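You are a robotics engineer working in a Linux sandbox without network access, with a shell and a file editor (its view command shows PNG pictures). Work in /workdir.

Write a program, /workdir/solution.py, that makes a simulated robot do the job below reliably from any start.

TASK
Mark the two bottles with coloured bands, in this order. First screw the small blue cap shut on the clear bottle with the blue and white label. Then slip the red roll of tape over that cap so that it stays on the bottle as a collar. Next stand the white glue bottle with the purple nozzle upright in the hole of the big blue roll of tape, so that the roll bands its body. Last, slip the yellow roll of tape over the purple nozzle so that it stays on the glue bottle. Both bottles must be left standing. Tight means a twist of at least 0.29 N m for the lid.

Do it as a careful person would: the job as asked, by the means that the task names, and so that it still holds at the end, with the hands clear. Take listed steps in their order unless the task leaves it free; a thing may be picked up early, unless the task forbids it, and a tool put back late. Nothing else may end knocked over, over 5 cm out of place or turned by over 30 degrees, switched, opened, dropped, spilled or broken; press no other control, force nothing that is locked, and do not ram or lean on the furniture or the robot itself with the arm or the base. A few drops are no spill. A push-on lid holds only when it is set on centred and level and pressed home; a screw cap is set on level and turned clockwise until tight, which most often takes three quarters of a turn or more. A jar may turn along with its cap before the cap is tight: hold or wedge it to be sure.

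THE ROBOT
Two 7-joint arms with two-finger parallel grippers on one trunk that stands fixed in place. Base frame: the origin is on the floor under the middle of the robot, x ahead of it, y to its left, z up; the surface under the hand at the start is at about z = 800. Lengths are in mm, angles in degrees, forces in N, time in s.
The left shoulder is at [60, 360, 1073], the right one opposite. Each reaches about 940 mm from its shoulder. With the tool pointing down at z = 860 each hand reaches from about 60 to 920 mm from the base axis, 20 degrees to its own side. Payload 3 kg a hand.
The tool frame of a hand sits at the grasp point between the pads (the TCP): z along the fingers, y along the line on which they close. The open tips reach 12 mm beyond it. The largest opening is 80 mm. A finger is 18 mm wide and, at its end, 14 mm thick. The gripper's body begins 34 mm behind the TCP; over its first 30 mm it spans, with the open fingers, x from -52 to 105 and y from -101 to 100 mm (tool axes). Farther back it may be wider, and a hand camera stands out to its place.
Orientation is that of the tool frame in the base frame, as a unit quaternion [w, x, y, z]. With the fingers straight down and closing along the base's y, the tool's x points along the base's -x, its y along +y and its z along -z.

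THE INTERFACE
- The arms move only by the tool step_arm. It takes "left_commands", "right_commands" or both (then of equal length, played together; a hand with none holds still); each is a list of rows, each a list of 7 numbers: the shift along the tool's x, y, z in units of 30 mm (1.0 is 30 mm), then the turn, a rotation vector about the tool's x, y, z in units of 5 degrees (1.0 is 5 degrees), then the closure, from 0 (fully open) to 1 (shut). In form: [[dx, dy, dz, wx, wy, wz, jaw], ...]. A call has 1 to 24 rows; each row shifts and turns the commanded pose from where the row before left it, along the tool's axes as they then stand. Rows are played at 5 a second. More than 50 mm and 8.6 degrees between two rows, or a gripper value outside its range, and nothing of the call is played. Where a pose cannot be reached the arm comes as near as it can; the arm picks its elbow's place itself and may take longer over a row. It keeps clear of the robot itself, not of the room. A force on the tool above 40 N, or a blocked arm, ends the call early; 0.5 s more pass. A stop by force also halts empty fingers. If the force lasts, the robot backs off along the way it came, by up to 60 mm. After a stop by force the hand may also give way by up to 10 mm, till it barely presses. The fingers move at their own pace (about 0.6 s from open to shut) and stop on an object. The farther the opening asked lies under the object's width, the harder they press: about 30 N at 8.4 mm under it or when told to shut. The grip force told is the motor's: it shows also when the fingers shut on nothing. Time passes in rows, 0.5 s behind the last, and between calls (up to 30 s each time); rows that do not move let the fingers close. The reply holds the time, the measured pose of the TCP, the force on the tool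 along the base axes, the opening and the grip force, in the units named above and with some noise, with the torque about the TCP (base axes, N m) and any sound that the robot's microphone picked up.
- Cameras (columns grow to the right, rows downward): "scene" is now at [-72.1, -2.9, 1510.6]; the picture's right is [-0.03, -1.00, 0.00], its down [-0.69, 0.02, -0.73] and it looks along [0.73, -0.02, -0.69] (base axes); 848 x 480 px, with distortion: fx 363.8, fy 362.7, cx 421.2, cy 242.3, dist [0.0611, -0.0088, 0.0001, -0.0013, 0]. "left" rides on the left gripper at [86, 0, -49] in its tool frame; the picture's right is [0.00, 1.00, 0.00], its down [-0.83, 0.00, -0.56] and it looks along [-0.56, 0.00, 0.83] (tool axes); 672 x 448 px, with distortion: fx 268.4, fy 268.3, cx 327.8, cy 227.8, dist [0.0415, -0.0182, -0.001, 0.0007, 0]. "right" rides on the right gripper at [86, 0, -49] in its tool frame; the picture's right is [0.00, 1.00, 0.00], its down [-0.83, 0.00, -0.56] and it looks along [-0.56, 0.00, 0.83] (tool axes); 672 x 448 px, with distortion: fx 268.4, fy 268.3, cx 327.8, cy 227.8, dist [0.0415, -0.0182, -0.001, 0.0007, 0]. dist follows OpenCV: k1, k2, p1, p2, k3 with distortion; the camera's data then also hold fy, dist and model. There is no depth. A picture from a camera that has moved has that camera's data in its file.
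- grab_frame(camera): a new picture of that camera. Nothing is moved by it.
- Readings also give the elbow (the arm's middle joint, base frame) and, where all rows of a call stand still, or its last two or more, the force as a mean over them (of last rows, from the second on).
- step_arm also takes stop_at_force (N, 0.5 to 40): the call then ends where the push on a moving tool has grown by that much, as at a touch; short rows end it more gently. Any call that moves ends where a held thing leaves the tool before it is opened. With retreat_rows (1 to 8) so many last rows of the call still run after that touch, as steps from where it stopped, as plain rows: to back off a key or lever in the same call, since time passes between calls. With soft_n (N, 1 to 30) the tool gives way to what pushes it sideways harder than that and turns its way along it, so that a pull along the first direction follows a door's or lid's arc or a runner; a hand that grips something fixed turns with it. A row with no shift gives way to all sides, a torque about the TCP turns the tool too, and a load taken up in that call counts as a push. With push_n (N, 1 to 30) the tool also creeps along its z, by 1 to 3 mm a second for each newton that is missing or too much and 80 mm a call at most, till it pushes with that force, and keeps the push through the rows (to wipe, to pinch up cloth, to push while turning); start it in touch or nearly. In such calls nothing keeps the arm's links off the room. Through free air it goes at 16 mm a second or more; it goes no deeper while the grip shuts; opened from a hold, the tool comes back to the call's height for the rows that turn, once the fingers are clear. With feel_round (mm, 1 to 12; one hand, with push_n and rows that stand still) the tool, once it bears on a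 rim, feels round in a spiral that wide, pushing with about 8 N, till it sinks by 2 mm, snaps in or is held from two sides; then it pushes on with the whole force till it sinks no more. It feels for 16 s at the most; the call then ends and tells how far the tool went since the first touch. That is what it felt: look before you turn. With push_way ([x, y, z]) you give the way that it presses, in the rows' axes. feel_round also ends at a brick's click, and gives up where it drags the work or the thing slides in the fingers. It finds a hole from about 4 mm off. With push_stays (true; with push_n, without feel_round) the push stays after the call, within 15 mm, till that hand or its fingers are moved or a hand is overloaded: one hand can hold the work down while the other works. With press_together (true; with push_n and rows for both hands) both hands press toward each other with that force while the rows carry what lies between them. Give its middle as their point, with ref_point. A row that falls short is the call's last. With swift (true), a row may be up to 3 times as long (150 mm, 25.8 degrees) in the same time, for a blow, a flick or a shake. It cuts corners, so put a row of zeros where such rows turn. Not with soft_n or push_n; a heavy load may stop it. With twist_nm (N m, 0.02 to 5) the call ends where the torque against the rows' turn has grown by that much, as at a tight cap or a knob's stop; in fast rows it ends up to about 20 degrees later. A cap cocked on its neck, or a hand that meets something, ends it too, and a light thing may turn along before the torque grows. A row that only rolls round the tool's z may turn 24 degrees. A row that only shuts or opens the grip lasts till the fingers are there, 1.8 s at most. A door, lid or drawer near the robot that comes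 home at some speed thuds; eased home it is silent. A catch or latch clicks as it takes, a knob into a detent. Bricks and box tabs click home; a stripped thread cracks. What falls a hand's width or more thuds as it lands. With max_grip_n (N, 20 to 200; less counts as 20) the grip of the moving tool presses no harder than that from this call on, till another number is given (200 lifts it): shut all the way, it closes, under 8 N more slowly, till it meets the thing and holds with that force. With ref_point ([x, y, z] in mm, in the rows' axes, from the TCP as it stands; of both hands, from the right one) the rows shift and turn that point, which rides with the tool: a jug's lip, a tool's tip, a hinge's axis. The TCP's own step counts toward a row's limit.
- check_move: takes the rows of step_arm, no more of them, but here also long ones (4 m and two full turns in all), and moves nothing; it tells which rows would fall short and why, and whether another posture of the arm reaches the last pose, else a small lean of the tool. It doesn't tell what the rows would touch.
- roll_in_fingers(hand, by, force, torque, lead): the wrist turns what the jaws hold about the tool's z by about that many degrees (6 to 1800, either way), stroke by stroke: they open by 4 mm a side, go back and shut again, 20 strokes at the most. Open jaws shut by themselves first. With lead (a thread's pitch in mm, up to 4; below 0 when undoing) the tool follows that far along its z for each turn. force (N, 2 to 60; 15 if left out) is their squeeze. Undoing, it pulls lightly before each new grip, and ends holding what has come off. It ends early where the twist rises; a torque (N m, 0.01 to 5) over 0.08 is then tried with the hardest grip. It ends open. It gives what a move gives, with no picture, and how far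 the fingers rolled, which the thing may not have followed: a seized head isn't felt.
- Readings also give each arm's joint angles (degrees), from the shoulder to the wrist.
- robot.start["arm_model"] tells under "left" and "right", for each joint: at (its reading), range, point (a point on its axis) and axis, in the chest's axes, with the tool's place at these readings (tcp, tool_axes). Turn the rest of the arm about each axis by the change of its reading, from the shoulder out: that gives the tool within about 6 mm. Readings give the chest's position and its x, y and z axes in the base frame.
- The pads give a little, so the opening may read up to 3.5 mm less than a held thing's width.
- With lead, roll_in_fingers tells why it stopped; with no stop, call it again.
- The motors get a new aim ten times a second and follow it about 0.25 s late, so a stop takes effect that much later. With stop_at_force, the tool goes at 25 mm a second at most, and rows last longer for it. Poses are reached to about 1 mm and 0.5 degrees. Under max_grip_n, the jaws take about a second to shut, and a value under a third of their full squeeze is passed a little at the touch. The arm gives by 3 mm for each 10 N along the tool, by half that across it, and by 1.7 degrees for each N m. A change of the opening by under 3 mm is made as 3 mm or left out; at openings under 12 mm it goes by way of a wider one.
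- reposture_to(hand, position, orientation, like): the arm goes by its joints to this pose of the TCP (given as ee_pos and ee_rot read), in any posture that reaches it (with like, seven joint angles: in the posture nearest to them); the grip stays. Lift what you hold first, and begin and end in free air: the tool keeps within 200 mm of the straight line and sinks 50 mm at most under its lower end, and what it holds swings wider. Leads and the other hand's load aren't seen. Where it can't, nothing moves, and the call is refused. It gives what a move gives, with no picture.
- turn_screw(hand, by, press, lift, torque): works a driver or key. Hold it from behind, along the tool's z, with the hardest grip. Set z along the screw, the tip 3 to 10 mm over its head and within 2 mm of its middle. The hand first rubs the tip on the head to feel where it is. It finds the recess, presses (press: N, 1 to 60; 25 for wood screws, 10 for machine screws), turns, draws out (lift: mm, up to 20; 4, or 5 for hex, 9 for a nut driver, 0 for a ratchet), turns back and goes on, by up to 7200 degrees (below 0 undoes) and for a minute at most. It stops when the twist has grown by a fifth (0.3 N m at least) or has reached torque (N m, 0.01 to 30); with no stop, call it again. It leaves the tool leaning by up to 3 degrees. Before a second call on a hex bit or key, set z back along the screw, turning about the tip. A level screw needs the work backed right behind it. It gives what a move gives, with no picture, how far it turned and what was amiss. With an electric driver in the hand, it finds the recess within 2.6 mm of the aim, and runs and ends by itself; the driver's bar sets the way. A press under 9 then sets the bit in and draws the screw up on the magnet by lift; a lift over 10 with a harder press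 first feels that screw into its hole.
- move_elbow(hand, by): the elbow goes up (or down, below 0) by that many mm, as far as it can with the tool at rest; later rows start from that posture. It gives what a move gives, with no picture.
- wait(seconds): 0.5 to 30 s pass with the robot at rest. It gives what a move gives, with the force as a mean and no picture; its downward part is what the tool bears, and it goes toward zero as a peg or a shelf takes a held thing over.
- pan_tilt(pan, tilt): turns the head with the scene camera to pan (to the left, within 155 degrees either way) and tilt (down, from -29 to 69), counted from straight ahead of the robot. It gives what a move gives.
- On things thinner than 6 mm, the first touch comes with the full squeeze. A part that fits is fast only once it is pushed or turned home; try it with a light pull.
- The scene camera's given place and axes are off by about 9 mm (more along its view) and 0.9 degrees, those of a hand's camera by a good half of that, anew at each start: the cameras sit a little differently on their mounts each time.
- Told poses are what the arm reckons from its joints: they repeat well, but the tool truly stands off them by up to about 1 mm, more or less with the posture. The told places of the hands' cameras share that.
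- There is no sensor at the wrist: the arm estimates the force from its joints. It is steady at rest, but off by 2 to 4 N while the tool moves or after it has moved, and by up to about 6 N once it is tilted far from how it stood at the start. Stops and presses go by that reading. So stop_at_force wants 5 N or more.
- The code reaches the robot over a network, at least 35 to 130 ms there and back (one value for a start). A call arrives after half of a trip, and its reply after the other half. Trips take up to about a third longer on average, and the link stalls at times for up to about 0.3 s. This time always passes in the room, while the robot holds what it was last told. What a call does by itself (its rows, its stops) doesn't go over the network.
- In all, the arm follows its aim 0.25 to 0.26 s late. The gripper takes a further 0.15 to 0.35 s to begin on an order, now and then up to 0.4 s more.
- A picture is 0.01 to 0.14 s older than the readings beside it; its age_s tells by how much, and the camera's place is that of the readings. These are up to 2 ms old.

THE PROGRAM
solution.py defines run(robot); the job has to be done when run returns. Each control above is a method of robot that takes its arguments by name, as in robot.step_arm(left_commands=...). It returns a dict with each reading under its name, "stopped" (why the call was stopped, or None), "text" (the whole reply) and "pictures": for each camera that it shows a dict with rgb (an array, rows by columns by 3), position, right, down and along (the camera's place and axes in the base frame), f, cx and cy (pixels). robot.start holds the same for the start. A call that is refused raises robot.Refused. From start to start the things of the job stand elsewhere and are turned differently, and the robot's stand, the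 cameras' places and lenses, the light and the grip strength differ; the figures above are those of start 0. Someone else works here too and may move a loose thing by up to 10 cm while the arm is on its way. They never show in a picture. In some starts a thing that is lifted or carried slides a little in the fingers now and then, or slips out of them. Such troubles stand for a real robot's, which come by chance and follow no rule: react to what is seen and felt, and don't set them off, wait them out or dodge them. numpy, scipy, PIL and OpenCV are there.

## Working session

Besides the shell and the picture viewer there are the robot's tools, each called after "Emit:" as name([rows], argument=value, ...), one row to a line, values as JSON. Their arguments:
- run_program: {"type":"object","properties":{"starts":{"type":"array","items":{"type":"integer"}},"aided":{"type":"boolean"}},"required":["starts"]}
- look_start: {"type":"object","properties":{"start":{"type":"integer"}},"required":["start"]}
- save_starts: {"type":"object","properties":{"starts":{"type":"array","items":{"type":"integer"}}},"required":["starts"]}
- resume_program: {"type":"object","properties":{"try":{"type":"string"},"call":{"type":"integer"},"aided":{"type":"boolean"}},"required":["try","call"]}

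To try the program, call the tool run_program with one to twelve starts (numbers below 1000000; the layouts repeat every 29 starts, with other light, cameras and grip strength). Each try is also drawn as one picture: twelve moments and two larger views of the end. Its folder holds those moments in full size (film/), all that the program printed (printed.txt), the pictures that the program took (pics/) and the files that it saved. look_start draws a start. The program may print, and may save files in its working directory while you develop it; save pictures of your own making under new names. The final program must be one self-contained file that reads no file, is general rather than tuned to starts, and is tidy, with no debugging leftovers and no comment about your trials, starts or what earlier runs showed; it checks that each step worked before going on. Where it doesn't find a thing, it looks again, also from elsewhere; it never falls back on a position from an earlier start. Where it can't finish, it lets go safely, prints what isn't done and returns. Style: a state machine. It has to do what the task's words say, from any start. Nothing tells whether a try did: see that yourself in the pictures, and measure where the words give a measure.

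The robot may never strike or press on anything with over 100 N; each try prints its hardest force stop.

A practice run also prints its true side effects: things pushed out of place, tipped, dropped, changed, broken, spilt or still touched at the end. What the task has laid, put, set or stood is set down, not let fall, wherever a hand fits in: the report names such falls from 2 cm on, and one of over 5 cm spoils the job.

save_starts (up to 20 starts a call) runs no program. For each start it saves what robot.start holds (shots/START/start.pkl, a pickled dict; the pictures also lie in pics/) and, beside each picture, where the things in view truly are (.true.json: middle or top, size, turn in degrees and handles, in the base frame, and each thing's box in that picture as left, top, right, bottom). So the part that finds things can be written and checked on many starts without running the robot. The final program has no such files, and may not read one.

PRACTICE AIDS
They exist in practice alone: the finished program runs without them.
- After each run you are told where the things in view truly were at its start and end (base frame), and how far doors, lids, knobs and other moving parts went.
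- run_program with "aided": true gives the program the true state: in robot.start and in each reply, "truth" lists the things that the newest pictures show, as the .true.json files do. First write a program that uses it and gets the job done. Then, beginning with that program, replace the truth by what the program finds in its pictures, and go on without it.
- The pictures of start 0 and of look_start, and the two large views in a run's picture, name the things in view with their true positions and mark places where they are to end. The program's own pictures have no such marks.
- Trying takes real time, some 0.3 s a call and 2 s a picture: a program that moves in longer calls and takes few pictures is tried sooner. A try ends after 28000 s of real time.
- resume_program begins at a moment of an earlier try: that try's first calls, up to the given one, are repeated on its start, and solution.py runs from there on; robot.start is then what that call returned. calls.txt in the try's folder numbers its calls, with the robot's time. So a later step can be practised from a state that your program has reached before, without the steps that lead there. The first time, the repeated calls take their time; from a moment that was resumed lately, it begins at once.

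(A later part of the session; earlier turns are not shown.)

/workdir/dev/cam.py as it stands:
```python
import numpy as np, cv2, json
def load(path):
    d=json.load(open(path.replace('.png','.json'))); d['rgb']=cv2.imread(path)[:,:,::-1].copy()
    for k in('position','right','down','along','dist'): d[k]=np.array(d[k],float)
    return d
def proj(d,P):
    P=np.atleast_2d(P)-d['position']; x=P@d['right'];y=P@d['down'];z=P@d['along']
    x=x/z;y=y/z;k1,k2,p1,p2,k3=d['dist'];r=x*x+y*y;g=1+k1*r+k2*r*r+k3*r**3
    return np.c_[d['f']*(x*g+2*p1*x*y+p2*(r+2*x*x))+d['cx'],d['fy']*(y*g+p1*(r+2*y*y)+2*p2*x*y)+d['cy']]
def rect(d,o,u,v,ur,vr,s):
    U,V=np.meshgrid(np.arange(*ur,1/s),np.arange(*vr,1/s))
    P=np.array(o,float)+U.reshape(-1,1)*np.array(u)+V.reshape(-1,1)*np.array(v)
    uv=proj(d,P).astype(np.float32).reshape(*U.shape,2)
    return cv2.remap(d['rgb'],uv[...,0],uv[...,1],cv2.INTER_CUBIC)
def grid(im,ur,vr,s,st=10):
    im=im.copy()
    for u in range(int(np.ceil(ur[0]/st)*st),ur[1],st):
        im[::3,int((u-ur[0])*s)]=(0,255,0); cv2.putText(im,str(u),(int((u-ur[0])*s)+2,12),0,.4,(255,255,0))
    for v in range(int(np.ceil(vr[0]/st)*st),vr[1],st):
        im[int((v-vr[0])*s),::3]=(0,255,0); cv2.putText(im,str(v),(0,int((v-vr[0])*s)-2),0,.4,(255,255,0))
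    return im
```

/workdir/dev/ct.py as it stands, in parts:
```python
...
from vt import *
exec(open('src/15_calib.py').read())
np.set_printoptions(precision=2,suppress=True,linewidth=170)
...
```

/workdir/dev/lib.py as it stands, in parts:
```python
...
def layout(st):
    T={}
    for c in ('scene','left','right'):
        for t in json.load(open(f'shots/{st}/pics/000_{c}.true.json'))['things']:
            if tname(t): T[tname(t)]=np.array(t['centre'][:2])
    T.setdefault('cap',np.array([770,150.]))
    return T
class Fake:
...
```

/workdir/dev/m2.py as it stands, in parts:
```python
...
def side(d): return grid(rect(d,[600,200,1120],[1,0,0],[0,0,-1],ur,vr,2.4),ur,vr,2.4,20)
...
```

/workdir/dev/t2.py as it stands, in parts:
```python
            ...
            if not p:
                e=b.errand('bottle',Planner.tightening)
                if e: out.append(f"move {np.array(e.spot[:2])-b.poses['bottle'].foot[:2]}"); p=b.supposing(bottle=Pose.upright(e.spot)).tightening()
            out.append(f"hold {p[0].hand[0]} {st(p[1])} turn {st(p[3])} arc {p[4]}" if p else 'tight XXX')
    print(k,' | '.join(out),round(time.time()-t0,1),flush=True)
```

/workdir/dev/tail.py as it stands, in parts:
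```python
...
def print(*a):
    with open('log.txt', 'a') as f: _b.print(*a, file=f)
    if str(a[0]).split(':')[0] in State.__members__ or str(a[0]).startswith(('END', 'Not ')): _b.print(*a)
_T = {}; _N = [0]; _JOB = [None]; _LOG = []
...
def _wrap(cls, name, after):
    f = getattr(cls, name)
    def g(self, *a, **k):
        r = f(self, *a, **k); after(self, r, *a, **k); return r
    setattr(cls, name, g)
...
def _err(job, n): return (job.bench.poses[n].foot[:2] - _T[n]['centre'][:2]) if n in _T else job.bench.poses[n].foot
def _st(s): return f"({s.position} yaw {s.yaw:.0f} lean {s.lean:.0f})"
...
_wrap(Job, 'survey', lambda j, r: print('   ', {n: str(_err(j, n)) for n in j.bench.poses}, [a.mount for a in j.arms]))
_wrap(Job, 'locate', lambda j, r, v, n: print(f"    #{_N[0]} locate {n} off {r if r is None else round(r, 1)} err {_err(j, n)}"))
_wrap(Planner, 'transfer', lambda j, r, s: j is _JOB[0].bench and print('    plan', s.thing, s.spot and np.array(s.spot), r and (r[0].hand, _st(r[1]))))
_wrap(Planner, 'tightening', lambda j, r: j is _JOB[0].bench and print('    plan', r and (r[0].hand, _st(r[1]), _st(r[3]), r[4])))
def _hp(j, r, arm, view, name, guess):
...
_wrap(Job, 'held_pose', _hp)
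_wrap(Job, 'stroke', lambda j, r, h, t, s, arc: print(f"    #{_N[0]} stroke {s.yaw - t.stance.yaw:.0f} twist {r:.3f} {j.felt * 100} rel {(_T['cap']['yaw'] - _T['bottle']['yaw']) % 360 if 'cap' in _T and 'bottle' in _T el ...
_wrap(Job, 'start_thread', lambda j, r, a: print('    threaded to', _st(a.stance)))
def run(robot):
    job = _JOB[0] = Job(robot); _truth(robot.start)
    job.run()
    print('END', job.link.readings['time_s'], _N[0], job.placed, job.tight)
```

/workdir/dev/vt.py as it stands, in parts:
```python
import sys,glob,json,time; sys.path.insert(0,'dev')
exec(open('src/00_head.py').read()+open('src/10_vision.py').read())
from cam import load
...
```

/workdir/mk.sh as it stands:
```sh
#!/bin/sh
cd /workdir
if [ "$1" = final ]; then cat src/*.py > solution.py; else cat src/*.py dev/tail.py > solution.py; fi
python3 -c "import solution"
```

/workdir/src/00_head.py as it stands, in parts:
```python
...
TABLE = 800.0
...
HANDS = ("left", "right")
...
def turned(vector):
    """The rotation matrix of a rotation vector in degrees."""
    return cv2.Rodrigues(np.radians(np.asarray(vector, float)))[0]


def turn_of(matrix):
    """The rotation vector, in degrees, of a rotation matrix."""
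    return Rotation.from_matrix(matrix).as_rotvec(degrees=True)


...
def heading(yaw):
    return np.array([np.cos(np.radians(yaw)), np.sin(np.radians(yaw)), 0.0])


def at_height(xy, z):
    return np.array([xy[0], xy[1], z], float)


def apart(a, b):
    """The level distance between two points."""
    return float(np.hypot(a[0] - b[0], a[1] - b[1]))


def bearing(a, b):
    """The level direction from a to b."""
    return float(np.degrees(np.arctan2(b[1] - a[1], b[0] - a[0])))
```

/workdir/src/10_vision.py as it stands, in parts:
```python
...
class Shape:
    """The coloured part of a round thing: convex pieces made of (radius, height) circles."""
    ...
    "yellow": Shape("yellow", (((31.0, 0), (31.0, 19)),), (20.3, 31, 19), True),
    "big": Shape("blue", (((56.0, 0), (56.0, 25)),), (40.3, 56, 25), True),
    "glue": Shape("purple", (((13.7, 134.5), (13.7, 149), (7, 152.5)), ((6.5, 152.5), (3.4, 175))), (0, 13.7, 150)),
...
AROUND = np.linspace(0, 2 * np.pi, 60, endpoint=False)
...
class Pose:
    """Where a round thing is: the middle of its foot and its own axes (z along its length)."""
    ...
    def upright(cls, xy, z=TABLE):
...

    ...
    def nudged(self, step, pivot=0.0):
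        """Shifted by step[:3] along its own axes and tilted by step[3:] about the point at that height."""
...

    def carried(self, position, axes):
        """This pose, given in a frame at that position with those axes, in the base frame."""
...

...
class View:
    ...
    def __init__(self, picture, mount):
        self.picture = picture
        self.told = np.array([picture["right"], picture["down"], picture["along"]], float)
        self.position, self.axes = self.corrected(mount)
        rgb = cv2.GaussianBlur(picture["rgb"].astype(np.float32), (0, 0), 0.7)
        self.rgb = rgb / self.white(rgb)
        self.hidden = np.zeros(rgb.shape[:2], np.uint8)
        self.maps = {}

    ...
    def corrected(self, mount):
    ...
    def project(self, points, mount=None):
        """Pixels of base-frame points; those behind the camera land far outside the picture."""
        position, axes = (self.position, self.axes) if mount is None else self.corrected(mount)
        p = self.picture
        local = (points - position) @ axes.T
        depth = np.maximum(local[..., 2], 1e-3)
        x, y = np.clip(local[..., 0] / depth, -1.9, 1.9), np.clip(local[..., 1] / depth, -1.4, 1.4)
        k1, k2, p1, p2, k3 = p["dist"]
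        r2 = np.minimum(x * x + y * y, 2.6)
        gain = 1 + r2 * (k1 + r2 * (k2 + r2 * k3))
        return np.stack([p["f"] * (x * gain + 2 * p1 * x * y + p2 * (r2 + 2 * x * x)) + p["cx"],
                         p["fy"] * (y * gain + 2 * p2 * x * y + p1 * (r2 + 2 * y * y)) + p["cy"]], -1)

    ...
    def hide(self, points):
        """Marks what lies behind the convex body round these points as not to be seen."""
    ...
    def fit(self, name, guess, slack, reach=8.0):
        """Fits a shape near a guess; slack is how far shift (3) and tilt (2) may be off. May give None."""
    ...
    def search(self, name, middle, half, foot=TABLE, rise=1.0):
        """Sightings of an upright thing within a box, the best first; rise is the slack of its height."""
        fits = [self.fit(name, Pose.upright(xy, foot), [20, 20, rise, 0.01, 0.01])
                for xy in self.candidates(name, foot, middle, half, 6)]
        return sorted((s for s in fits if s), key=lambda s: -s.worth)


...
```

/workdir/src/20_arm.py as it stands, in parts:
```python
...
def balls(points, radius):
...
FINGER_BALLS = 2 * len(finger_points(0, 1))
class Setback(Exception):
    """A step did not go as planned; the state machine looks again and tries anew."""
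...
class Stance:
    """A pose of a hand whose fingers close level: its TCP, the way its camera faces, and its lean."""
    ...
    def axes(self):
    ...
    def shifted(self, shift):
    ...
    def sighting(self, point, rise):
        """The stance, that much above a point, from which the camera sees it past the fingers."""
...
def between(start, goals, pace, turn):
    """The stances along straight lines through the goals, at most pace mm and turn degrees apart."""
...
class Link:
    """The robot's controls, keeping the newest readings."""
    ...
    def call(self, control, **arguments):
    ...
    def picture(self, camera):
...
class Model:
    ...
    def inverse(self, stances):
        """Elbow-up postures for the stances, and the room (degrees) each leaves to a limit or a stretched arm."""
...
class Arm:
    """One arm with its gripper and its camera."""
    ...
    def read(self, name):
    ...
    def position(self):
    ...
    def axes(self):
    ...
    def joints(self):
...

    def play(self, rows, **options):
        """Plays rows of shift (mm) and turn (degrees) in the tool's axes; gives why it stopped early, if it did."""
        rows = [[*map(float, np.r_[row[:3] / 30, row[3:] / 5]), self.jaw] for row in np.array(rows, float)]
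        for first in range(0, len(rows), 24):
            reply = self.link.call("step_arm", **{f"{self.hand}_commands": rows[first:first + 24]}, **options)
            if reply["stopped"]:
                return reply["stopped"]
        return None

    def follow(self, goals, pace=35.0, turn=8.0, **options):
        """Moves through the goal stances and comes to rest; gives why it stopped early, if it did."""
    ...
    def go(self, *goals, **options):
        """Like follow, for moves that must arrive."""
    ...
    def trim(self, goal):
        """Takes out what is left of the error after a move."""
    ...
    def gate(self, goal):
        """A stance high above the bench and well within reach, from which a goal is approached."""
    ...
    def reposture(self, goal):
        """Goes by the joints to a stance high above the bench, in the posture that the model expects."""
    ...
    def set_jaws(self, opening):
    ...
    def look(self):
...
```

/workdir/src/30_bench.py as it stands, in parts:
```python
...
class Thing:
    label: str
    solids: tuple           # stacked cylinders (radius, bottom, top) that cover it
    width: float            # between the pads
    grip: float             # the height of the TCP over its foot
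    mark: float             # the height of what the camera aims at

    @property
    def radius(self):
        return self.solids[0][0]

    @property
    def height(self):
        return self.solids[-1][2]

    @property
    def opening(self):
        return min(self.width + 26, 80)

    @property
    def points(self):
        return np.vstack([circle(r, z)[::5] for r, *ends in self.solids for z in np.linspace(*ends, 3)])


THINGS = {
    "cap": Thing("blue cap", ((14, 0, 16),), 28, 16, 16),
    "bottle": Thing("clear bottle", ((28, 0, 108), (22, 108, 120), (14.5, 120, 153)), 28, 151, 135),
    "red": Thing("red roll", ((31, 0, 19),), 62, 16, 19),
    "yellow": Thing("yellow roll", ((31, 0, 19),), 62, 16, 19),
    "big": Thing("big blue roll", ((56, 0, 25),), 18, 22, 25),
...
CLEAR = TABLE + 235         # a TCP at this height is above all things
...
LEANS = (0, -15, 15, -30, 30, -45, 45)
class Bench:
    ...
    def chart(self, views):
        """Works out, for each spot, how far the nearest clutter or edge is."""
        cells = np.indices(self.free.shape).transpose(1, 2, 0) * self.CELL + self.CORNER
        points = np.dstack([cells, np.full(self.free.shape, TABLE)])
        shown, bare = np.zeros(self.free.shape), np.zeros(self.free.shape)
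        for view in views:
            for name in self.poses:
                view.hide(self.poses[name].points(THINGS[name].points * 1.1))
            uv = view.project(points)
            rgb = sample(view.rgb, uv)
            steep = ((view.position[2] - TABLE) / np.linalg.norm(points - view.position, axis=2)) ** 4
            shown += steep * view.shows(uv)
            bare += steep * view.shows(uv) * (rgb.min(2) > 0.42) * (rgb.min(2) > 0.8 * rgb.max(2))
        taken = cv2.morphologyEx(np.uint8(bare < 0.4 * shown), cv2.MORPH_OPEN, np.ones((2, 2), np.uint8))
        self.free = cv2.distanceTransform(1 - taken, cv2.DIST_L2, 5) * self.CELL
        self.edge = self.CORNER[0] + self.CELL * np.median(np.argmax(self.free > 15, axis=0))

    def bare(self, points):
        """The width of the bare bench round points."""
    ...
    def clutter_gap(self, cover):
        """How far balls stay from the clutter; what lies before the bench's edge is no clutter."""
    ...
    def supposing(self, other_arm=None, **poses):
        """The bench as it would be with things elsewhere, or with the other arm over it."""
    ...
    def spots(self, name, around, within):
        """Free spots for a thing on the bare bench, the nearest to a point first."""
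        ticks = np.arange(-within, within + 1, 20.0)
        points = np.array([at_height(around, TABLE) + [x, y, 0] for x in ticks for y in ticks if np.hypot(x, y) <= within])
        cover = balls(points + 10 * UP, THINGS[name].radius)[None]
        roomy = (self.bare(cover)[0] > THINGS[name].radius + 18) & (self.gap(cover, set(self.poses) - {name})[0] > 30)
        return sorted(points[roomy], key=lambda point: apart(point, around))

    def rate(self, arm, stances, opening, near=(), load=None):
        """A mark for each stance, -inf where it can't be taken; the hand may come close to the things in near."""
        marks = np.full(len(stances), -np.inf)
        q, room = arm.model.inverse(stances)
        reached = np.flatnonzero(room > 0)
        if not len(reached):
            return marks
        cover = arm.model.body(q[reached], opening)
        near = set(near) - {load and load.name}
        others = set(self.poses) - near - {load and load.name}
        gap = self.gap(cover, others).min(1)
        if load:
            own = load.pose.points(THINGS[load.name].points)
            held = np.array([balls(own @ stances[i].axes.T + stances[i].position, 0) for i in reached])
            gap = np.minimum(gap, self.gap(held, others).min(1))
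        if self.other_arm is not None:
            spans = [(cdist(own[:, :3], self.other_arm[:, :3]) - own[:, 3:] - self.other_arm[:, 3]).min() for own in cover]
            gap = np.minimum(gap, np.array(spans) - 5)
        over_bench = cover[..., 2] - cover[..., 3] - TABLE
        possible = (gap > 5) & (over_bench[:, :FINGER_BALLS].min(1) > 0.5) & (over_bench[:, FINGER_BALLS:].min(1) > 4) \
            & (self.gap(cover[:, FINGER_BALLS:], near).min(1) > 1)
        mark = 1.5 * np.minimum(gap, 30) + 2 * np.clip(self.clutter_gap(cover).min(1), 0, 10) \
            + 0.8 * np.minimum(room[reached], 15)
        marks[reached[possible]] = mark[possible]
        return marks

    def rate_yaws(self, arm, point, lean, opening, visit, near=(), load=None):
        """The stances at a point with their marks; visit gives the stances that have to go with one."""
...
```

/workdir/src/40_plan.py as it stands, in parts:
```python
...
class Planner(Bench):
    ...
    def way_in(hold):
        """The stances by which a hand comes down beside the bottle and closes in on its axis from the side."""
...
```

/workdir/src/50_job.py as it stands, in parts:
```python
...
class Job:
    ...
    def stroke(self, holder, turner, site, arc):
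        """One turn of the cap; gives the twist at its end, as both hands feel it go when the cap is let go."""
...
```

View /workdir/runs/015_start1/film.png

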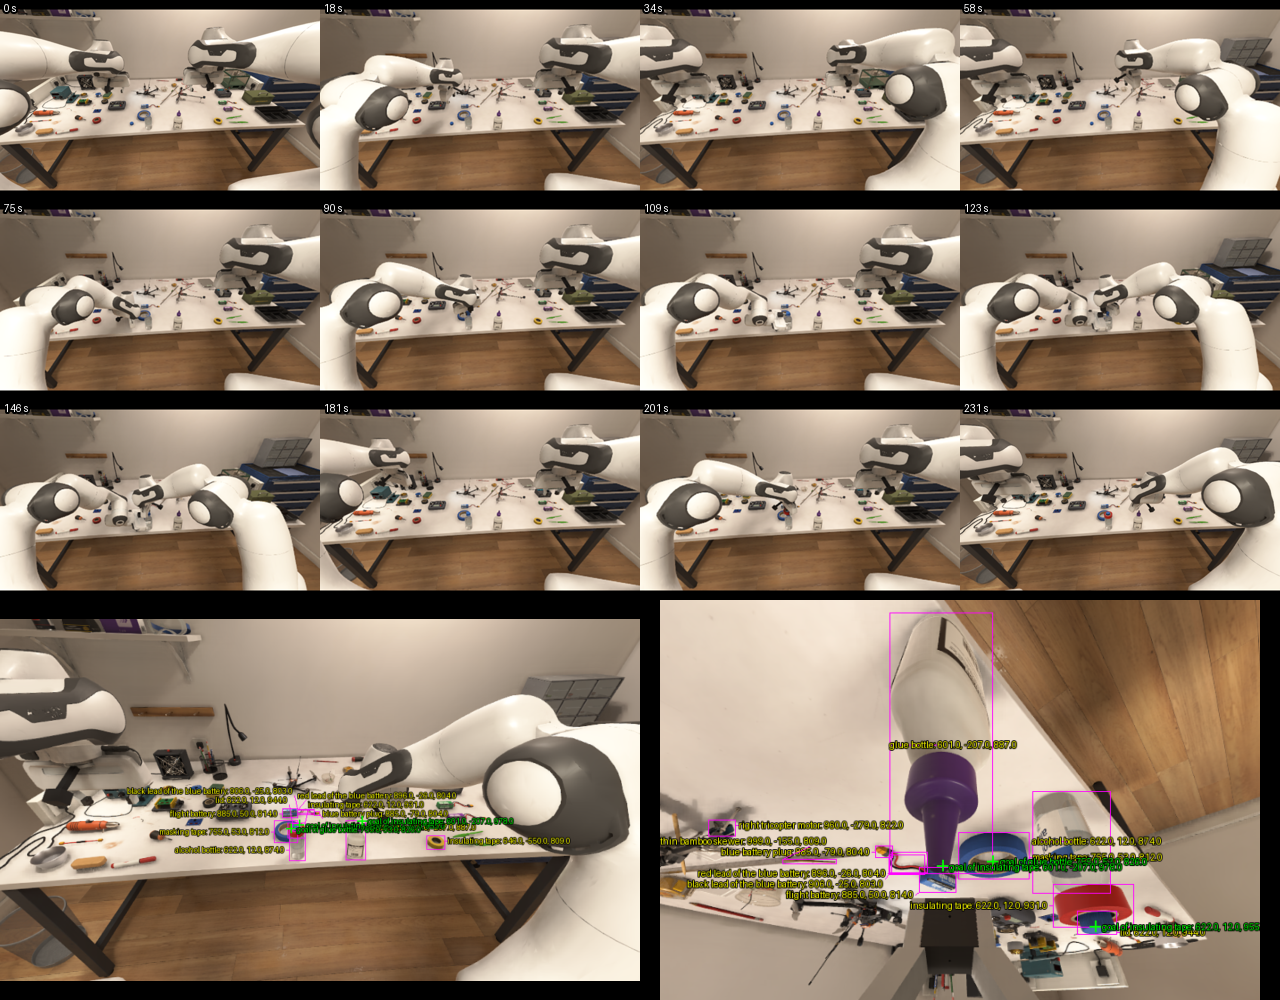

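```bash
cd /workdir && cat > dev/t4.py <<'E'
from lib import *
def job(k):
    j=Job(Fake(k)); b=j.bench; b.poses={n:Pose.upright(xy) for n,xy in layout(k).items()}
    b.edge=min(p[0] for p in layout(k).values())-45; b.free[:int((b.edge-15-400)/5)]=0; b.free=cv2.distanceTransform(np.uint8(b.free>0),cv2.DIST_L2,5)*5
    return j,b
def best_stroke(self, arm):
    point, strokes = self.poses["bottle"].points(UP * THINGS["bottle"].grip), []
    for lean in (0, 15, 30, 45, -15, -30):
        sites = [Stance(point, yaw, lean) for yaw in np.sort(arm.yaws)[::-1]]
        ratings = self.rate(arm, sites, 44, ["bottle"])
        for i, site in enumerate(sites):
            lowest = np.minimum.accumulate(ratings[i:i + 7])
            strokes += [(lowest[n] + 6 * n - 0.4 * abs(lean), site, 15 * n) for n in range(2, len(lowest))]
    return max(strokes, key=lambda stroke: stroke[0])
for k in [0,2,3,9,13,14,15,17,18]:
    j,b=job(k); del b.poses['cap']
    print(k,{n:str(p.foot[:2]) for n,p in b.poses.items()})
    for H,L in ((93,75),(60,75),(45,75),(93,90),(75,85),(60,60)):
        out=[]
        for holder,turner in (b.arms,b.arms[::-1]):
            holds, ratings = b.rate_yaws(holder, b.poses["bottle"].points(UP * H), L, 80, lambda s: [*b.way_in(s), holder.gate(s)], ["bottle"])
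            best=(-np.inf,)
            for i in np.flatnonzero(np.isfinite(ratings)):
                body = holder.model.body(holder.model.inverse(b.way_in(holds[i])[-1:])[0], 56)[0]
                r,site,arc=best_stroke(b.supposing(body),turner)
                if r+ratings[i]>best[0]: best=(round(r+ratings[i]),round(ratings[i]),holds[i].yaw,site.yaw,site.lean,arc)
            out.append(f"{holder.hand} n={np.isfinite(ratings).sum()} {[float(x) for x in best]}")
        print('   ',H,L,*out,flush=True)
E
time python3 dev/t4.py
```

```text
0 {'bottle': '[766. 113.]', 'red': '[885. 394.]', 'glue': '[755. -86.]', 'big': '[885.  49.]', 'yellow': '[ 869. -379.]'}
    93 75 left n=4 [114.0, 70.0, -105.0, 75.0, 30.0, 30.0] right n=0 [-inf]
    60 75 left n=0 [-inf] right n=0 [-inf]
    45 75 left n=0 [-inf] right n=0 [-inf]
    93 90 left n=0 [-inf] right n=0 [-inf]
    75 85 left n=0 [-inf] right n=0 [-inf]
    60 60 left n=0 [-inf] right n=0 [-inf]
2 {'bottle': '[791.  36.]', 'red': '[714. 469.]', 'glue': '[ 668. -214.]', 'big': '[ 838. -241.]', 'yellow': '[ 666. -334.]'}
    93 75 left n=3 [120.0, 76.0, -90.0, 90.0, 30.0, 30.0] right n=0 [-inf]
    60 75 left n=0 [-inf] right n=0 [-inf]
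    45 75 left n=0 [-inf] right n=0 [-inf]
    93 90 left n=0 [-inf] right n=0 [-inf]
    75 85 left n=0 [-inf] right n=0 [-inf]
    60 60 left n=0 [-inf] right n=0 [-inf]
3 {'bottle': '[799. 101.]', 'red': '[771. 198.]', 'glue': '[688. -45.]', 'big': '[ 829. -186.]', 'yellow': '[ 712. -440.]'}
    93 75 left n=0 [-inf] right n=0 [-inf]
    60 75 left n=0 [-inf] right n=0 [-inf]
    45 75 left n=0 [-inf] right n=0 [-inf]
    93 90 left n=0 [-inf] right n=0 [-inf]
    75 85 left n=0 [-inf] right n=0 [-inf]
    60 60 left n=0 [-inf] right n=0 [-inf]
9 {'bottle': '[788. 103.]', 'red': '[840. 216.]', 'glue': '[ 685. -249.]', 'big': '[790. -34.]', 'yellow': '[ 773. -493.]'}
    93 75 left n=4 [75.0, 41.0, -90.0, 90.0, 45.0, 30.0] right n=0 [-inf]
    60 75 left n=0 [-inf] right n=0 [-inf]
    45 75 left n=0 [-inf] right n=0 [-inf]
    93 90 left n=0 [-inf] right n=0 [-inf]
    75 85 left n=0 [-inf] right n=0 [-inf]
    60 60 left n=0 [-inf] right n=0 [-inf]
13 {'bottle': '[854.  64.]', 'red': '[829. 239.]', 'glue': '[ 728. -268.]', 'big': '[890. -62.]', 'yellow': '[ 727. -497.]'}
    93 75 left n=3 [-inf] right n=1 [-inf]
    60 75 left n=0 [-inf] right n=0 [-inf]
    45 75 left n=0 [-inf] right n=0 [-inf]
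    93 90 left n=0 [-inf] right n=0 [-inf]
    75 85 left n=0 [-inf] right n=0 [-inf]
    60 60 left n=0 [-inf] right n=0 [-inf]
14 {'bottle': '[810. 172.]', 'red': '[664. 385.]', 'glue': '[ 762. -107.]', 'big': '[766.  44.]', 'yellow': '[ 840. -363.]'}
    93 75 left n=4 [-inf] right n=0 [-inf]
    60 75 left n=0 [-inf] right n=0 [-inf]
    45 75 left n=0 [-inf] right n=0 [-inf]
    93 90 left n=0 [-inf] right n=0 [-inf]
    75 85 left n=0 [-inf] right n=0 [-inf]
    60 60 left n=0 [-inf] right n=0 [-inf]
15 {'bottle': '[791. 171.]', 'red': '[670. 382.]', 'glue': '[ 850. -262.]', 'big': '[797.  36.]', 'yellow': '[ 724. -342.]'}
    93 75 left n=3 [-inf] right n=0 [-inf]
    60 75 left n=0 [-inf] right n=0 [-inf]
    45 75 left n=0 [-inf] right n=0 [-inf]
    93 90 left n=0 [-inf] right n=0 [-inf]
    75 85 left n=0 [-inf] right n=0 [-inf]
    60 60 left n=0 [-inf] right n=0 [-inf]
17 {'bottle': '[815.  48.]', 'red': '[752. 533.]', 'glue': '[ 732. -101.]', 'big': '[718. 117.]', 'yellow': '[ 630. -433.]'}
    93 75 left n=1 [-inf] right n=0 [-inf]
    60 75 left n=0 [-inf] right n=0 [-inf]
    45 75 left n=0 [-inf] right n=0 [-inf]
    93 90 left n=0 [-inf] right n=0 [-inf]
    75 85 left n=0 [-inf] right n=0 [-inf]
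    60 60 left n=0 [-inf] right n=0 [-inf]
18 {'bottle': '[865.  92.]', 'red': '[716. 357.]', 'glue': '[ 927. -307.]', 'big': '[ 787. -112.]', 'yellow': '[ 770. -427.]'}
    93 75 left n=3 [-inf] right n=0 [-inf]
    60 75 left n=0 [-inf] right n=0 [-inf]
    45 75 left n=0 [-inf] right n=0 [-inf]
    93 90 left n=0 [-inf] right n=0 [-inf]
    75 85 left n=0 [-inf] right n=0 [-inf]
    60 60 left n=0 [-inf] right n=0 [-inf]
real	0m7.883s
user	0m7.758s
sys	0m0.103s
```

```bash
cd /workdir && cp -r src /tmp/src_v1 && python3 - <<'E'
import re
def sub(path, old, new):
    s=open(path).read(); assert s.count(old)==1, (path, old, s.count(old)); open(path,'w').write(s.replace(old,new))

sub('src/10_vision.py', '''    "big": Shape("blue",''', '''    "collared": Shape("red", (((31.0, 121), (31.0, 140)),), (20.3, 31, 140), True),
    "banded": Shape("yellow", (((31.0, 121), (31.0, 140)),), (20.3, 31, 140), True),
    "big": Shape("blue",''')
sub('src/10_vision.py', '''}
AROUND''', '''}
RIVALS = (("cap",), ("neck", "capped"), ("red", "collared"), ("yellow", "banded"), ("big",), ("glue",))
AROUND''')
sub('src/10_vision.py', '''        self.position, self.axes = self.corrected(mount)
        rgb = cv2''', '''        self.mount = mount
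        rgb = cv2''')
sub('src/10_vision.py', '''        position, axes = (self.position, self.axes) if mount is None else self.corrected(mount)
''', '''        position, axes = self.corrected(self.mount if mount is None else mount)
''')
sub('src/30_bench.py', '''            steep = ((view.position[2] - TABLE) / np.linalg.norm(points - view.position, axis=2)) ** 4
''', '''            rays = view.picture["position"] - points
            steep = (rays[..., 2] / np.linalg.norm(rays, axis=2)) ** 4
''')
open('src/15_calib.py','w').write('''

def support(group):
    return sum(s.worth ** 4 for s in group)


def agreeing(sightings, within):
    """The group of sightings, one for each picture, that agree best on a place."""
    sightings = sorted(sightings, key=lambda s: s.worth)
    groups = [list({id(s.view): s for s in sightings if apart(s.pose.foot, seed.pose.foot) < within}.values())
              for seed in sightings]
    return max(groups, key=support, default=[])


def recognise(views, rise, within):
    """The shapes that stand on the bench, each with its sightings; of rival shapes, the plainer one."""
    found = {}
    for rivals in RIVALS:
        groups = {name: agreeing([s for view in views for s in view.search(name, *WORK_AREA, rise=rise)], within)
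                  for name in rivals}
        name = max(groups, key=lambda rival: support(groups[rival]))
        if groups[name]:
            found[name] = groups[name]
    return found


def calibrate(views):
    """Works out how a camera sits on its mount from its views of things that stood still."""
    def misses(x):
        parts = [x[:3] / 6, x[3:6] / 0.6]
        for group, (px, py, pz) in zip(groups, x[6:].reshape(-1, 3)):
            parts.append([pz / 0.5])
            for s in group:
                uv = s.view.project(s.own + [px, py, TABLE + pz], x[:6])
                parts.append(np.sum((uv - s.found) * s.normals, 1) * 4 / np.sqrt(len(uv)))
        return np.concatenate(parts)

    mount = np.zeros(6)
    for rise, within in ((7, 30), (1.5, 6)):
        groups = [[s for s in group if s.worth > 0.7] for group in recognise(views, rise, within).values()]
        groups = [group for group in groups if len(group) > 1]
        places = [[*np.median([s.pose.foot[:2] for s in group], axis=0), 0] for group in groups]
        guess = np.r_[mount, np.ravel(places)]
        mount = least_squares(misses, guess, loss="soft_l1", f_scale=0.3, x_scale="jac").x[:6]
        for view in views:
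            view.mount = mount
    return mount
''')
sub('src/10_vision.py', '''        return sorted((s for s in fits if s), key=lambda s: -s.worth)
''', '''        return [s for s in fits if s and s.worth > 0.5]
''')
sub('src/10_vision.py', '"""Sightings of an upright thing within a box, the best first; rise is the slack of its height."""', '"""Fair sightings of an upright thing within a box; rise is the slack of its height."""')
sub('src/00_head.py', '''UP = np''', '''WORK_AREA = (780, 0), (280, 700)        # its middle and half its size
UP = np''')
s=open('src/20_arm.py').read().lstrip('\n'); open('src/20_arm.py','w').write('\n\n'+s)

sub('src/20_arm.py', '''    def play(self''', '''    @property
    def holding(self):
        return self.load is not None and self.opening > 3

    def twist(self, about):
        """The torque on the tool about the upright line through a point, in N m."""
        return self.read("ft_torque")[2] + np.cross(self.position - about, self.read("force"))[2] / 1000

    def play(self''')

s=open('src/30_bench.py').read()
a=s.index('    def rate(self'); 
s=s[:a]+'''    def rate(self, arm, stances, opening, near=(), load=None, margin=5):
        """A rating for each stance, -inf where it can't be taken; the hand may come close to the things in near."""
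        ratings = np.full(len(stances), -np.inf)
        q, room = arm.model.inverse(stances)
        reached = np.flatnonzero(room > margin - 5)
        if not len(reached):
            return ratings
        cover = arm.model.body(q[reached], opening)
        near = set(near) - {load and load.name}
        others = set(self.poses) - near - {load and load.name}
        gap, clutter = self.gap(cover, others).min(1), self.clutter_gap(cover).min(1)
        if load:
            own = load.pose.points(THINGS[load.name].points)
            held = np.array([balls(own @ stances[i].axes.T + stances[i].position, 0) for i in reached])
            gap = np.minimum(gap, self.gap(held, others).min(1))
            clutter = np.minimum(clutter, self.clutter_gap(held).min(1))
            clutter[held[..., 0].mean(1) < self.edge] = 0
        if self.other_arm is not None:
            other = self.other_arm
            spans = [(cdist(own[:, :3], other[:, :3]) - own[:, 3:] - other[:, 3]).min() for own in cover]
            gap = np.minimum(gap, np.array(spans) - 5)
        height = cover[..., 2] - cover[..., 3] - TABLE
        possible = (gap > margin) & (height[:, :FINGER_BALLS].min(1) > 0.5) & (height[:, FINGER_BALLS:].min(1) > 4) \\
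            & (self.gap(cover[:, FINGER_BALLS:], near).min(1) > margin - 4)
        rating = 1.5 * np.minimum(gap, 30) + 2 * np.clip(clutter, 0, 10) + 0.8 * np.minimum(room[reached], 15)
        ratings[reached[possible]] = rating[possible]
        return ratings

    def rate_yaws(self, arm, point, lean, opening, visit, near=(), load=None):
        """The stances at a point with their ratings; visit gives the stances that have to go with one."""
        sites = [Stance(point, yaw, lean) for yaw in arm.yaws]
        ratings = self.rate(arm, [s for site in sites for s in visit(site)], opening, near, load)
        strain = np.abs(arm.yaws - bearing(arm.model.shoulder, point) + arm.side * 30)
        return sites, ratings.reshape(len(sites), -1).min(1) - 0.03 * strain

    def route(self, arm, goal, near=(), heights=(CLEAR, CLEAR + 70)):
        """Stances that lead up, across and down to a goal, as low and as straight as is safe."""
        start = arm.stance
        middle = (start.position + goal.position) / 2
        aside = np.cross(UP, heading(bearing(start.position, goal.position)))
        inward = heading(bearing(middle, arm.model.shoulder))
        best, best_rating = None, -np.inf
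        for height in heights:
            first, last = (s.at_height(max(height, s.position[2])) for s in (start, goal))
            for shift in (0 * aside, 70 * aside, -70 * aside, 140 * aside, -140 * aside, 100 * inward, 200 * inward):
                spot = at_height(middle + shift, max(first.position[2], last.position[2]))
                across = [replace(first, position=spot), replace(last, position=spot), last] if shift.any() else [last]
                rating = self.rate(arm, between(first, across, 25, 15), arm.opening, near, arm.load, margin=0).min()
                rating = min(rating, 65) - 0.04 * np.linalg.norm(shift) - 0.15 * (height - heights[0])
                if rating > best_rating:
                    best, best_rating = [first, *across, goal], rating
                if best_rating >= 62:
                    return best
        if best is None:
            raise Setback(f"there is no free way for the {arm.hand} hand")
        return best
'''
open('src/30_bench.py','w').write(s)
sub('src/30_bench.py', '''        points = np.array([at_height(around, TABLE) + [x, y, 0] for x in ticks for y in ticks if np.hypot(x, y) <= within])
        cover = balls(points + 10 * UP, THINGS[name].radius)[None]
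        roomy = (self.bare(cover)[0] > THINGS[name].radius + 18) & (self.gap(cover, set(self.poses) - {name})[0] > 30)
''', '''        shifts = [(x, y, 0) for x in ticks for y in ticks if np.hypot(x, y) <= within]
        points, radius = at_height(around, TABLE) + shifts, THINGS[name].radius
        gap = self.gap(balls(points + 10 * UP, radius), set(self.poses) - {name})
        roomy = (self.bare(points) > radius + 18) & (gap > 30)
''')
E
cat > src/40_plan.py <<'E'


@dataclass(frozen=True)
class Step:
    """One thing to be put on a base or, as an errand, on a spot of the bench."""
    thing: str
    base: str = None
    seat: float = 0.0       # the height of the thing's foot over the bench when it is in place
    rim: float = 4.0        # the height at which its foot can first touch the base
    rise: float = 0.0       # how far over the base's mark the TCP is for aiming
    play: float = 4.0       # how far off the middle it still goes on
    spot: tuple = None


STEPS = (Step("cap", "bottle", 138.5, 148, 75, 0.7), Step("red", "bottle", 121, 152, 85, 2.8),
         Step("glue", "big", 0, 28, 168, 2.0), Step("yellow", "glue", 121, 175, 80, 3.0))


@dataclass
class Load:
    """A held thing, in the tool frame: where it is, and where the camera saw it at that time."""
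    name: str
    pose: Pose
    yaw: float              # of the hand when it took the thing
    seen: Pose = None

    @property
    def lean(self):
        """The lean of the hand that holds the thing upright."""
        x, _, z = self.pose.axes[:, 2]
        return float(np.degrees(np.arctan2(-x, -z)))


@dataclass(frozen=True)
class Tightening:
    """One hand holds the bottle; the other turns the cap in strokes of an arc, each from the same stance."""
    holder: Arm
    hold: Stance
    turner: Arm
    site: Stance
    arc: float


class Planner(Bench):
    """Chooses hands and stances for the steps of the job."""
    HOLD = 93               # the height at which the bottle's body is held from the side

    def __init__(self, arms):
        super().__init__()
        self.arms = arms

    def mark(self, name):
        return self.poses[name].points(UP * THINGS[name].mark)

    def grip_point(self, name):
        return self.poses[name].points(UP * THINGS[name].grip)

    def seat(self, step):
        return at_height(self.poses[step.base].foot if step.base else step.spot, TABLE + step.seat)

    def viewpoint(self, arm, name, like):
        """A stance above all things from which the camera sees one, as like the given stance as may be."""
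        mark = self.mark(name)
        rise = max(CLEAR - mark[2], 100)
        stances = [Stance(mark, yaw, lean).sighting(mark, rise) for yaw in arm.yaws for lean in LEANS]
        unlike = np.array([np.hypot(s.yaw - like.yaw, s.lean - like.lean) for s in stances])
        ratings = self.rate(arm, stances, 80) - 0.5 * unlike
        if ratings.max() == -np.inf:
            raise Setback(f"the {arm.hand} hand cannot get a look at the {THINGS[name].label}")
        return stances[np.argmax(ratings)]

    def pick_stance(self, arm, name, lean):
        """The best stance with that lean for picking a thing up, and its rating."""
        def visit(site):
            return [site, site.shifted(30 * UP), site.at_height(CLEAR), site.sighting(self.mark(name), 75),
                    arm.gate(site)]

        sites, ratings = self.rate_yaws(arm, self.grip_point(name), lean, THINGS[name].opening, visit, [name])
        return sites[np.argmax(ratings)], ratings.max()

    def place_stance(self, arm, step, load):
        """The best stance for putting a held thing in place, and its rating; the bottle is to face as it did."""
        def carrying(seat):
            return seat.shifted(-seat.axes @ load.pose.foot)

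        def visit(seat):
            site = carrying(seat)
            aiming = [site.sighting(self.mark(step.base), step.rise)] if step.base else []
            return [site.shifted(4 * UP), site.shifted(45 * UP), site.at_height(CLEAR), *aiming]

        near = [step.base] if step.base else []
        seats, ratings = self.rate_yaws(arm, self.seat(step), load.lean, THINGS[step.thing].opening, visit, near, load)
        ratings -= (2 if step.thing == "bottle" else 0.02) * np.abs(arm.yaws - load.yaw)
        return carrying(seats[np.argmax(ratings)]), ratings.max()

    def transfer(self, step):
        """The arm and the stance for picking a thing up so that it can also be put in place, or None."""
        best, best_rating = None, -np.inf
        for arm, lean in itertools.product(self.arms, LEANS):
            site, rating = self.pick_stance(arm, step.thing, lean)
            if rating > -np.inf:
                pose = Pose(self.poses[step.thing].foot, turned(UP * site.yaw)).within(site.position, site.axes)
                rating += self.place_stance(arm, step, Load(step.thing, pose, site.yaw))[1] - 0.6 * abs(lean)
                if rating > best_rating:
                    best, best_rating = (arm, site), rating
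        return best

    def errand(self, name, helps):
        """A step that brings a thing to a spot between the arms where the test helps is passed, or None."""
        foot, tried = self.poses[name].foot, []
        spots = self.spots(name, (self.edge + 100, 0), 260)
        spots.sort(key=lambda s: max(apart(s, arm.model.shoulder) for arm in self.arms) + 0.3 * apart(s, foot))
        for spot in spots:
            if len(tried) < 40 and all(apart(spot, other) > 25 for other in tried + [foot]):
                tried.append(spot)
                step = Step(name, spot=tuple(spot))
                if helps(self.supposing(**{name: Pose.upright(spot)})) and self.transfer(step):
                    return step
        return None

    def way_back(self, name, home):
        """A step that brings a thing back to where it stood, or close by; or None."""
        steps = (Step(name, spot=tuple(spot)) for spot in [home, *self.spots(name, home, 20)])
        return next((step for step in steps if self.transfer(step)), None)

    def way_down(self, arm):
        """A step that sets the held thing down where it came from or on a free spot; or None."""
        name = arm.load.name
        spots = self.spots(name, self.poses[name].foot, 60)[:5] + self.spots(name, arm.position, 200)[::4]
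        steps = (Step(name, spot=tuple(spot)) for spot in spots)
        return next((step for step in steps if self.place_stance(arm, step, arm.load)[1] > 20), None)

    @staticmethod
    def way_in(hold):
        """The stances by which a hand comes down beside the bottle and closes in on its axis from the side."""
        before = hold.shifted(-70 * heading(hold.yaw) + 20 * UP)
        return [before.at_height(CLEAR + 45), before, hold.shifted(-5 * heading(hold.yaw))]

    def best_stroke(self, arm):
        """The rating, the first stance and the arc of the best clockwise stroke on the cap."""
        strokes = []
        for lean in (0, 15, 30):
            sites = [Stance(self.grip_point("bottle"), yaw, lean) for yaw in np.sort(arm.yaws)[::-1]]
            ratings = self.rate(arm, sites, 44, ["bottle"])
            for i, site in enumerate(sites):
                lowest = np.minimum.accumulate(ratings[i:i + 7])
                strokes += [(lowest[n] + 6 * n - 0.4 * lean, site, 15 * n) for n in range(3, len(lowest))]
        return max(strokes, key=lambda stroke: stroke[0])

    def tightening(self):
        """The best way for the two hands to turn the cap tight, or None."""
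        best, best_rating = None, 100
        for holder, turner in (self.arms, self.arms[::-1]):
            holds, ratings = self.rate_yaws(holder, self.poses["bottle"].points(UP * self.HOLD), 75, 80,
                                            lambda s: [*self.way_in(s), holder.gate(s)], ["bottle"])
            for i in np.argsort(-ratings)[:min(3, np.isfinite(ratings).sum())]:
                body = holder.model.body(holder.model.inverse(self.way_in(holds[i])[-1:])[0], 56)[0]
                rating, site, arc = self.supposing(body).best_stroke(turner)
                if rating + ratings[i] > best_rating:
                    best, best_rating = Tightening(holder, holds[i], turner, site, arc), rating + ratings[i]
        return best
E
cat > src/50_job.py <<'E'


# ---------------------------------------------------------------------------------- the job

# Two rounds of looks over the bench (x, y, z, yaw, lean), for the left hand; the right one mirrors them.
ROUNDS = (((600, 330, 1130, 0, -15), (690, 470, 1050, -65, -10), (770, 260, 1030, -150, 0),
           (700, 90, 1040, -60, 0), (660, 60, 1080, 10, -10), (700, 130, 1030, 70, 0)),
          ((560, 560, 1120, 20, 25), (740, 540, 1090, -110, 10), (740, 340, 1120, 10, 15),
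           (720, 200, 1130, -100, 10), (680, 20, 1110, -130, 0), (560, 60, 1130, -10, 30)))
TIGHT = 0.29                # N m
FIRM = 0.42                 # the twist that the turning aims for
MOST_SETBACKS = 10
MOST_STATES = 150
State = Enum("State", "SURVEY FETCH PLACE VERIFY HOLD TURN RECOVER GIVE_UP DONE")


class Job:
    """The state machine: each state is a method that gives the next state, or raises a Setback."""

    def __init__(self, robot):
        self.link = Link(robot)
        self.arms = [Arm(self.link, hand) for hand in HANDS]
        self.bench = Planner(self.arms)
        self.arm = self.arms[0]
        self.placed = set()
        self.tight = False
        self.errand = None
        self.tightening = None
        self.bottle_home = None
        self.round = 0
        self.survey_due = False
        self.setbacks = 0

    def run(self):
        state = State.SURVEY
        for _ in range(MOST_STATES):
            if state in (State.GIVE_UP, State.DONE):
                break
            try:
                state = getattr(self, state.name.lower())()
            except Setback as setback:
                print(f"{state.name}: {setback}")
                self.setbacks += 1
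                state = State.RECOVER if self.setbacks <= MOST_SETBACKS + 2 else State.GIVE_UP
        if state is not State.DONE:
            self.give_up()

    @property
    def step(self):
        return self.errand or next(step for step in STEPS if step.thing not in self.placed)

    def next_state(self):
        self.errand = None
        if self.setbacks > MOST_SETBACKS:
            return State.GIVE_UP
        if self.survey_due:
            return State.SURVEY
        if "cap" in self.placed and not self.tight:
            return State.HOLD
        if self.tight and self.bottle_home and apart(self.bench.poses["bottle"].foot, self.bottle_home) > 35:
            self.errand = self.bench.way_back("bottle", self.bottle_home)
        if self.tight and not self.errand:
            self.bottle_home = None
        return State.FETCH if self.errand or len(self.placed) < len(STEPS) else State.DONE

    # The states.

    def survey(self):
        """Looks over the bench with both hands: where the things are, and which steps stand done."""
        views = []
        for arm in self.arms:
            self.use(arm)
            own = []
            for x, y, z, yaw, lean in ROUNDS[self.round]:
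                arm.go(Stance(np.array([x, arm.side * y, z], float), arm.side * yaw, lean))
                own.append(arm.look())
            if not arm.mount.any():
                arm.mount = calibrate(own)
            views += own
        self.take_stock(recognise(views, 0.01, 8))
        self.bench.chart(views)
        self.survey_due = False
        return self.next_state()

    def fetch(self):
        """Picks up the step's thing; where no hand can do the whole step, the thing is handed on over the bench."""
        step, bench = self.step, self.bench
        name, thing = step.thing, THINGS[step.thing]
        plan = bench.transfer(step)
        if plan is None:
            self.errand = bench.errand(name, lambda there: there.transfer(step)) if step.base else None
            if self.errand is None:
                raise Setback(f"no hand can bring the {thing.label} to its place")
            return State.FETCH
        arm, site = plan
        self.use(arm)
        self.reach(arm, bench.viewpoint(arm, name, site), thing.opening)
        if not self.aim(arm, name):
            return State.FETCH
        arm.go(*bench.route(arm, site.sighting(bench.mark(name), 75), heights=(TABLE + 200, CLEAR)))
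        if not self.aim(arm, name):
            return State.FETCH
        pose = Pose(bench.poses[name].foot, turned(UP * site.yaw))
        site = replace(site, position=bench.grip_point(name))
        over = site.at_height(pose.foot[2] + thing.height + 20)
        arm.go(site.at_height(max(over.position[2], arm.position[2] - 20)), over, pace=25)
        if not self.shows(arm.look(), name, pose):
            return State.FETCH
        arm.go(site, pace=5, stop_at_force=8)
        arm.trim(site)
        self.take(arm, name, pose)
        return State.PLACE

    def place(self):
        """Carries the held thing to its place, lowers it till it is home, and lets go."""
        arm, step, bench = self.arm, self.step, self.bench
        site, rating = bench.place_stance(arm, step, arm.load)
        if rating == -np.inf:
            raise Setback(f"the place for the {THINGS[step.thing].label} is out of reach")
        goal = site.sighting(bench.mark(step.base), step.rise) if step.base else site.shifted(10 * UP)
        route = bench.route(arm, goal, heights=goal.position[2] + np.array([0, 25, 60, 185]))
        if step.base:
            arm.go(*route, pace=22, turn=6)
            if not self.aim(arm, step.base):
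                return State.PLACE
            site = replace(site, position=bench.seat(step) - site.axes @ arm.load.pose.foot)
            over = site.shifted((step.rim - step.seat + 4) * UP)
            arm.go(site.at_height(max(arm.position[2], over.position[2])), over, pace=20)
            if not self.still_in_line(arm, step.base):
                return State.PLACE
            self.feel_home(arm, step, site)
        else:
            arm.go(*route[:-1], site.at_height(min(route[-2].position[2], site.position[2] + 45)), pace=15, turn=6)
            if not arm.follow([site.shifted(-10 * UP)], pace=2.5, stop_at_force=6):
                raise Setback(f"the {THINGS[step.thing].label} does not meet the bench")
        arm.load = None
        bench.poses[step.thing] = Pose.upright(bench.seat(step), TABLE + step.seat)
        if step is STEPS[0]:
            self.start_thread(arm)
        arm.set_jaws(THINGS[step.thing].opening)
        arm.go(arm.stance.shifted(45 * UP), site.shifted(45 * UP), pace=15)
        return State.VERIFY

    def verify(self):
        """Looks whether the thing sits where it belongs."""
        arm, step, bench = self.arm, self.step, self.bench
        arm.go(*bench.route(arm, bench.viewpoint(arm, step.thing, arm.stance)))
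        view, expected = arm.look(), bench.poses[step.thing]
        seen = view.fit(self.shape(step.thing), expected, [5, 5, 3, 3, 3])
        if not seen or seen.worth < 0.45 or np.linalg.norm(seen.pose.foot - expected.foot) > 12:
            raise Setback(f"the {THINGS[step.thing].label} is not in its place")
        if step.base == "big" and not self.shows(view, "big", bench.poses["big"], 10):
            raise Setback("the big blue roll is not round the glue bottle")
        if step.base:
            self.placed.add(step.thing)
            self.survey_due = len(self.placed) == len(STEPS)
        if "cap" in self.placed:
            bench.poses.pop("cap", None)
        return self.next_state()

    def hold(self):
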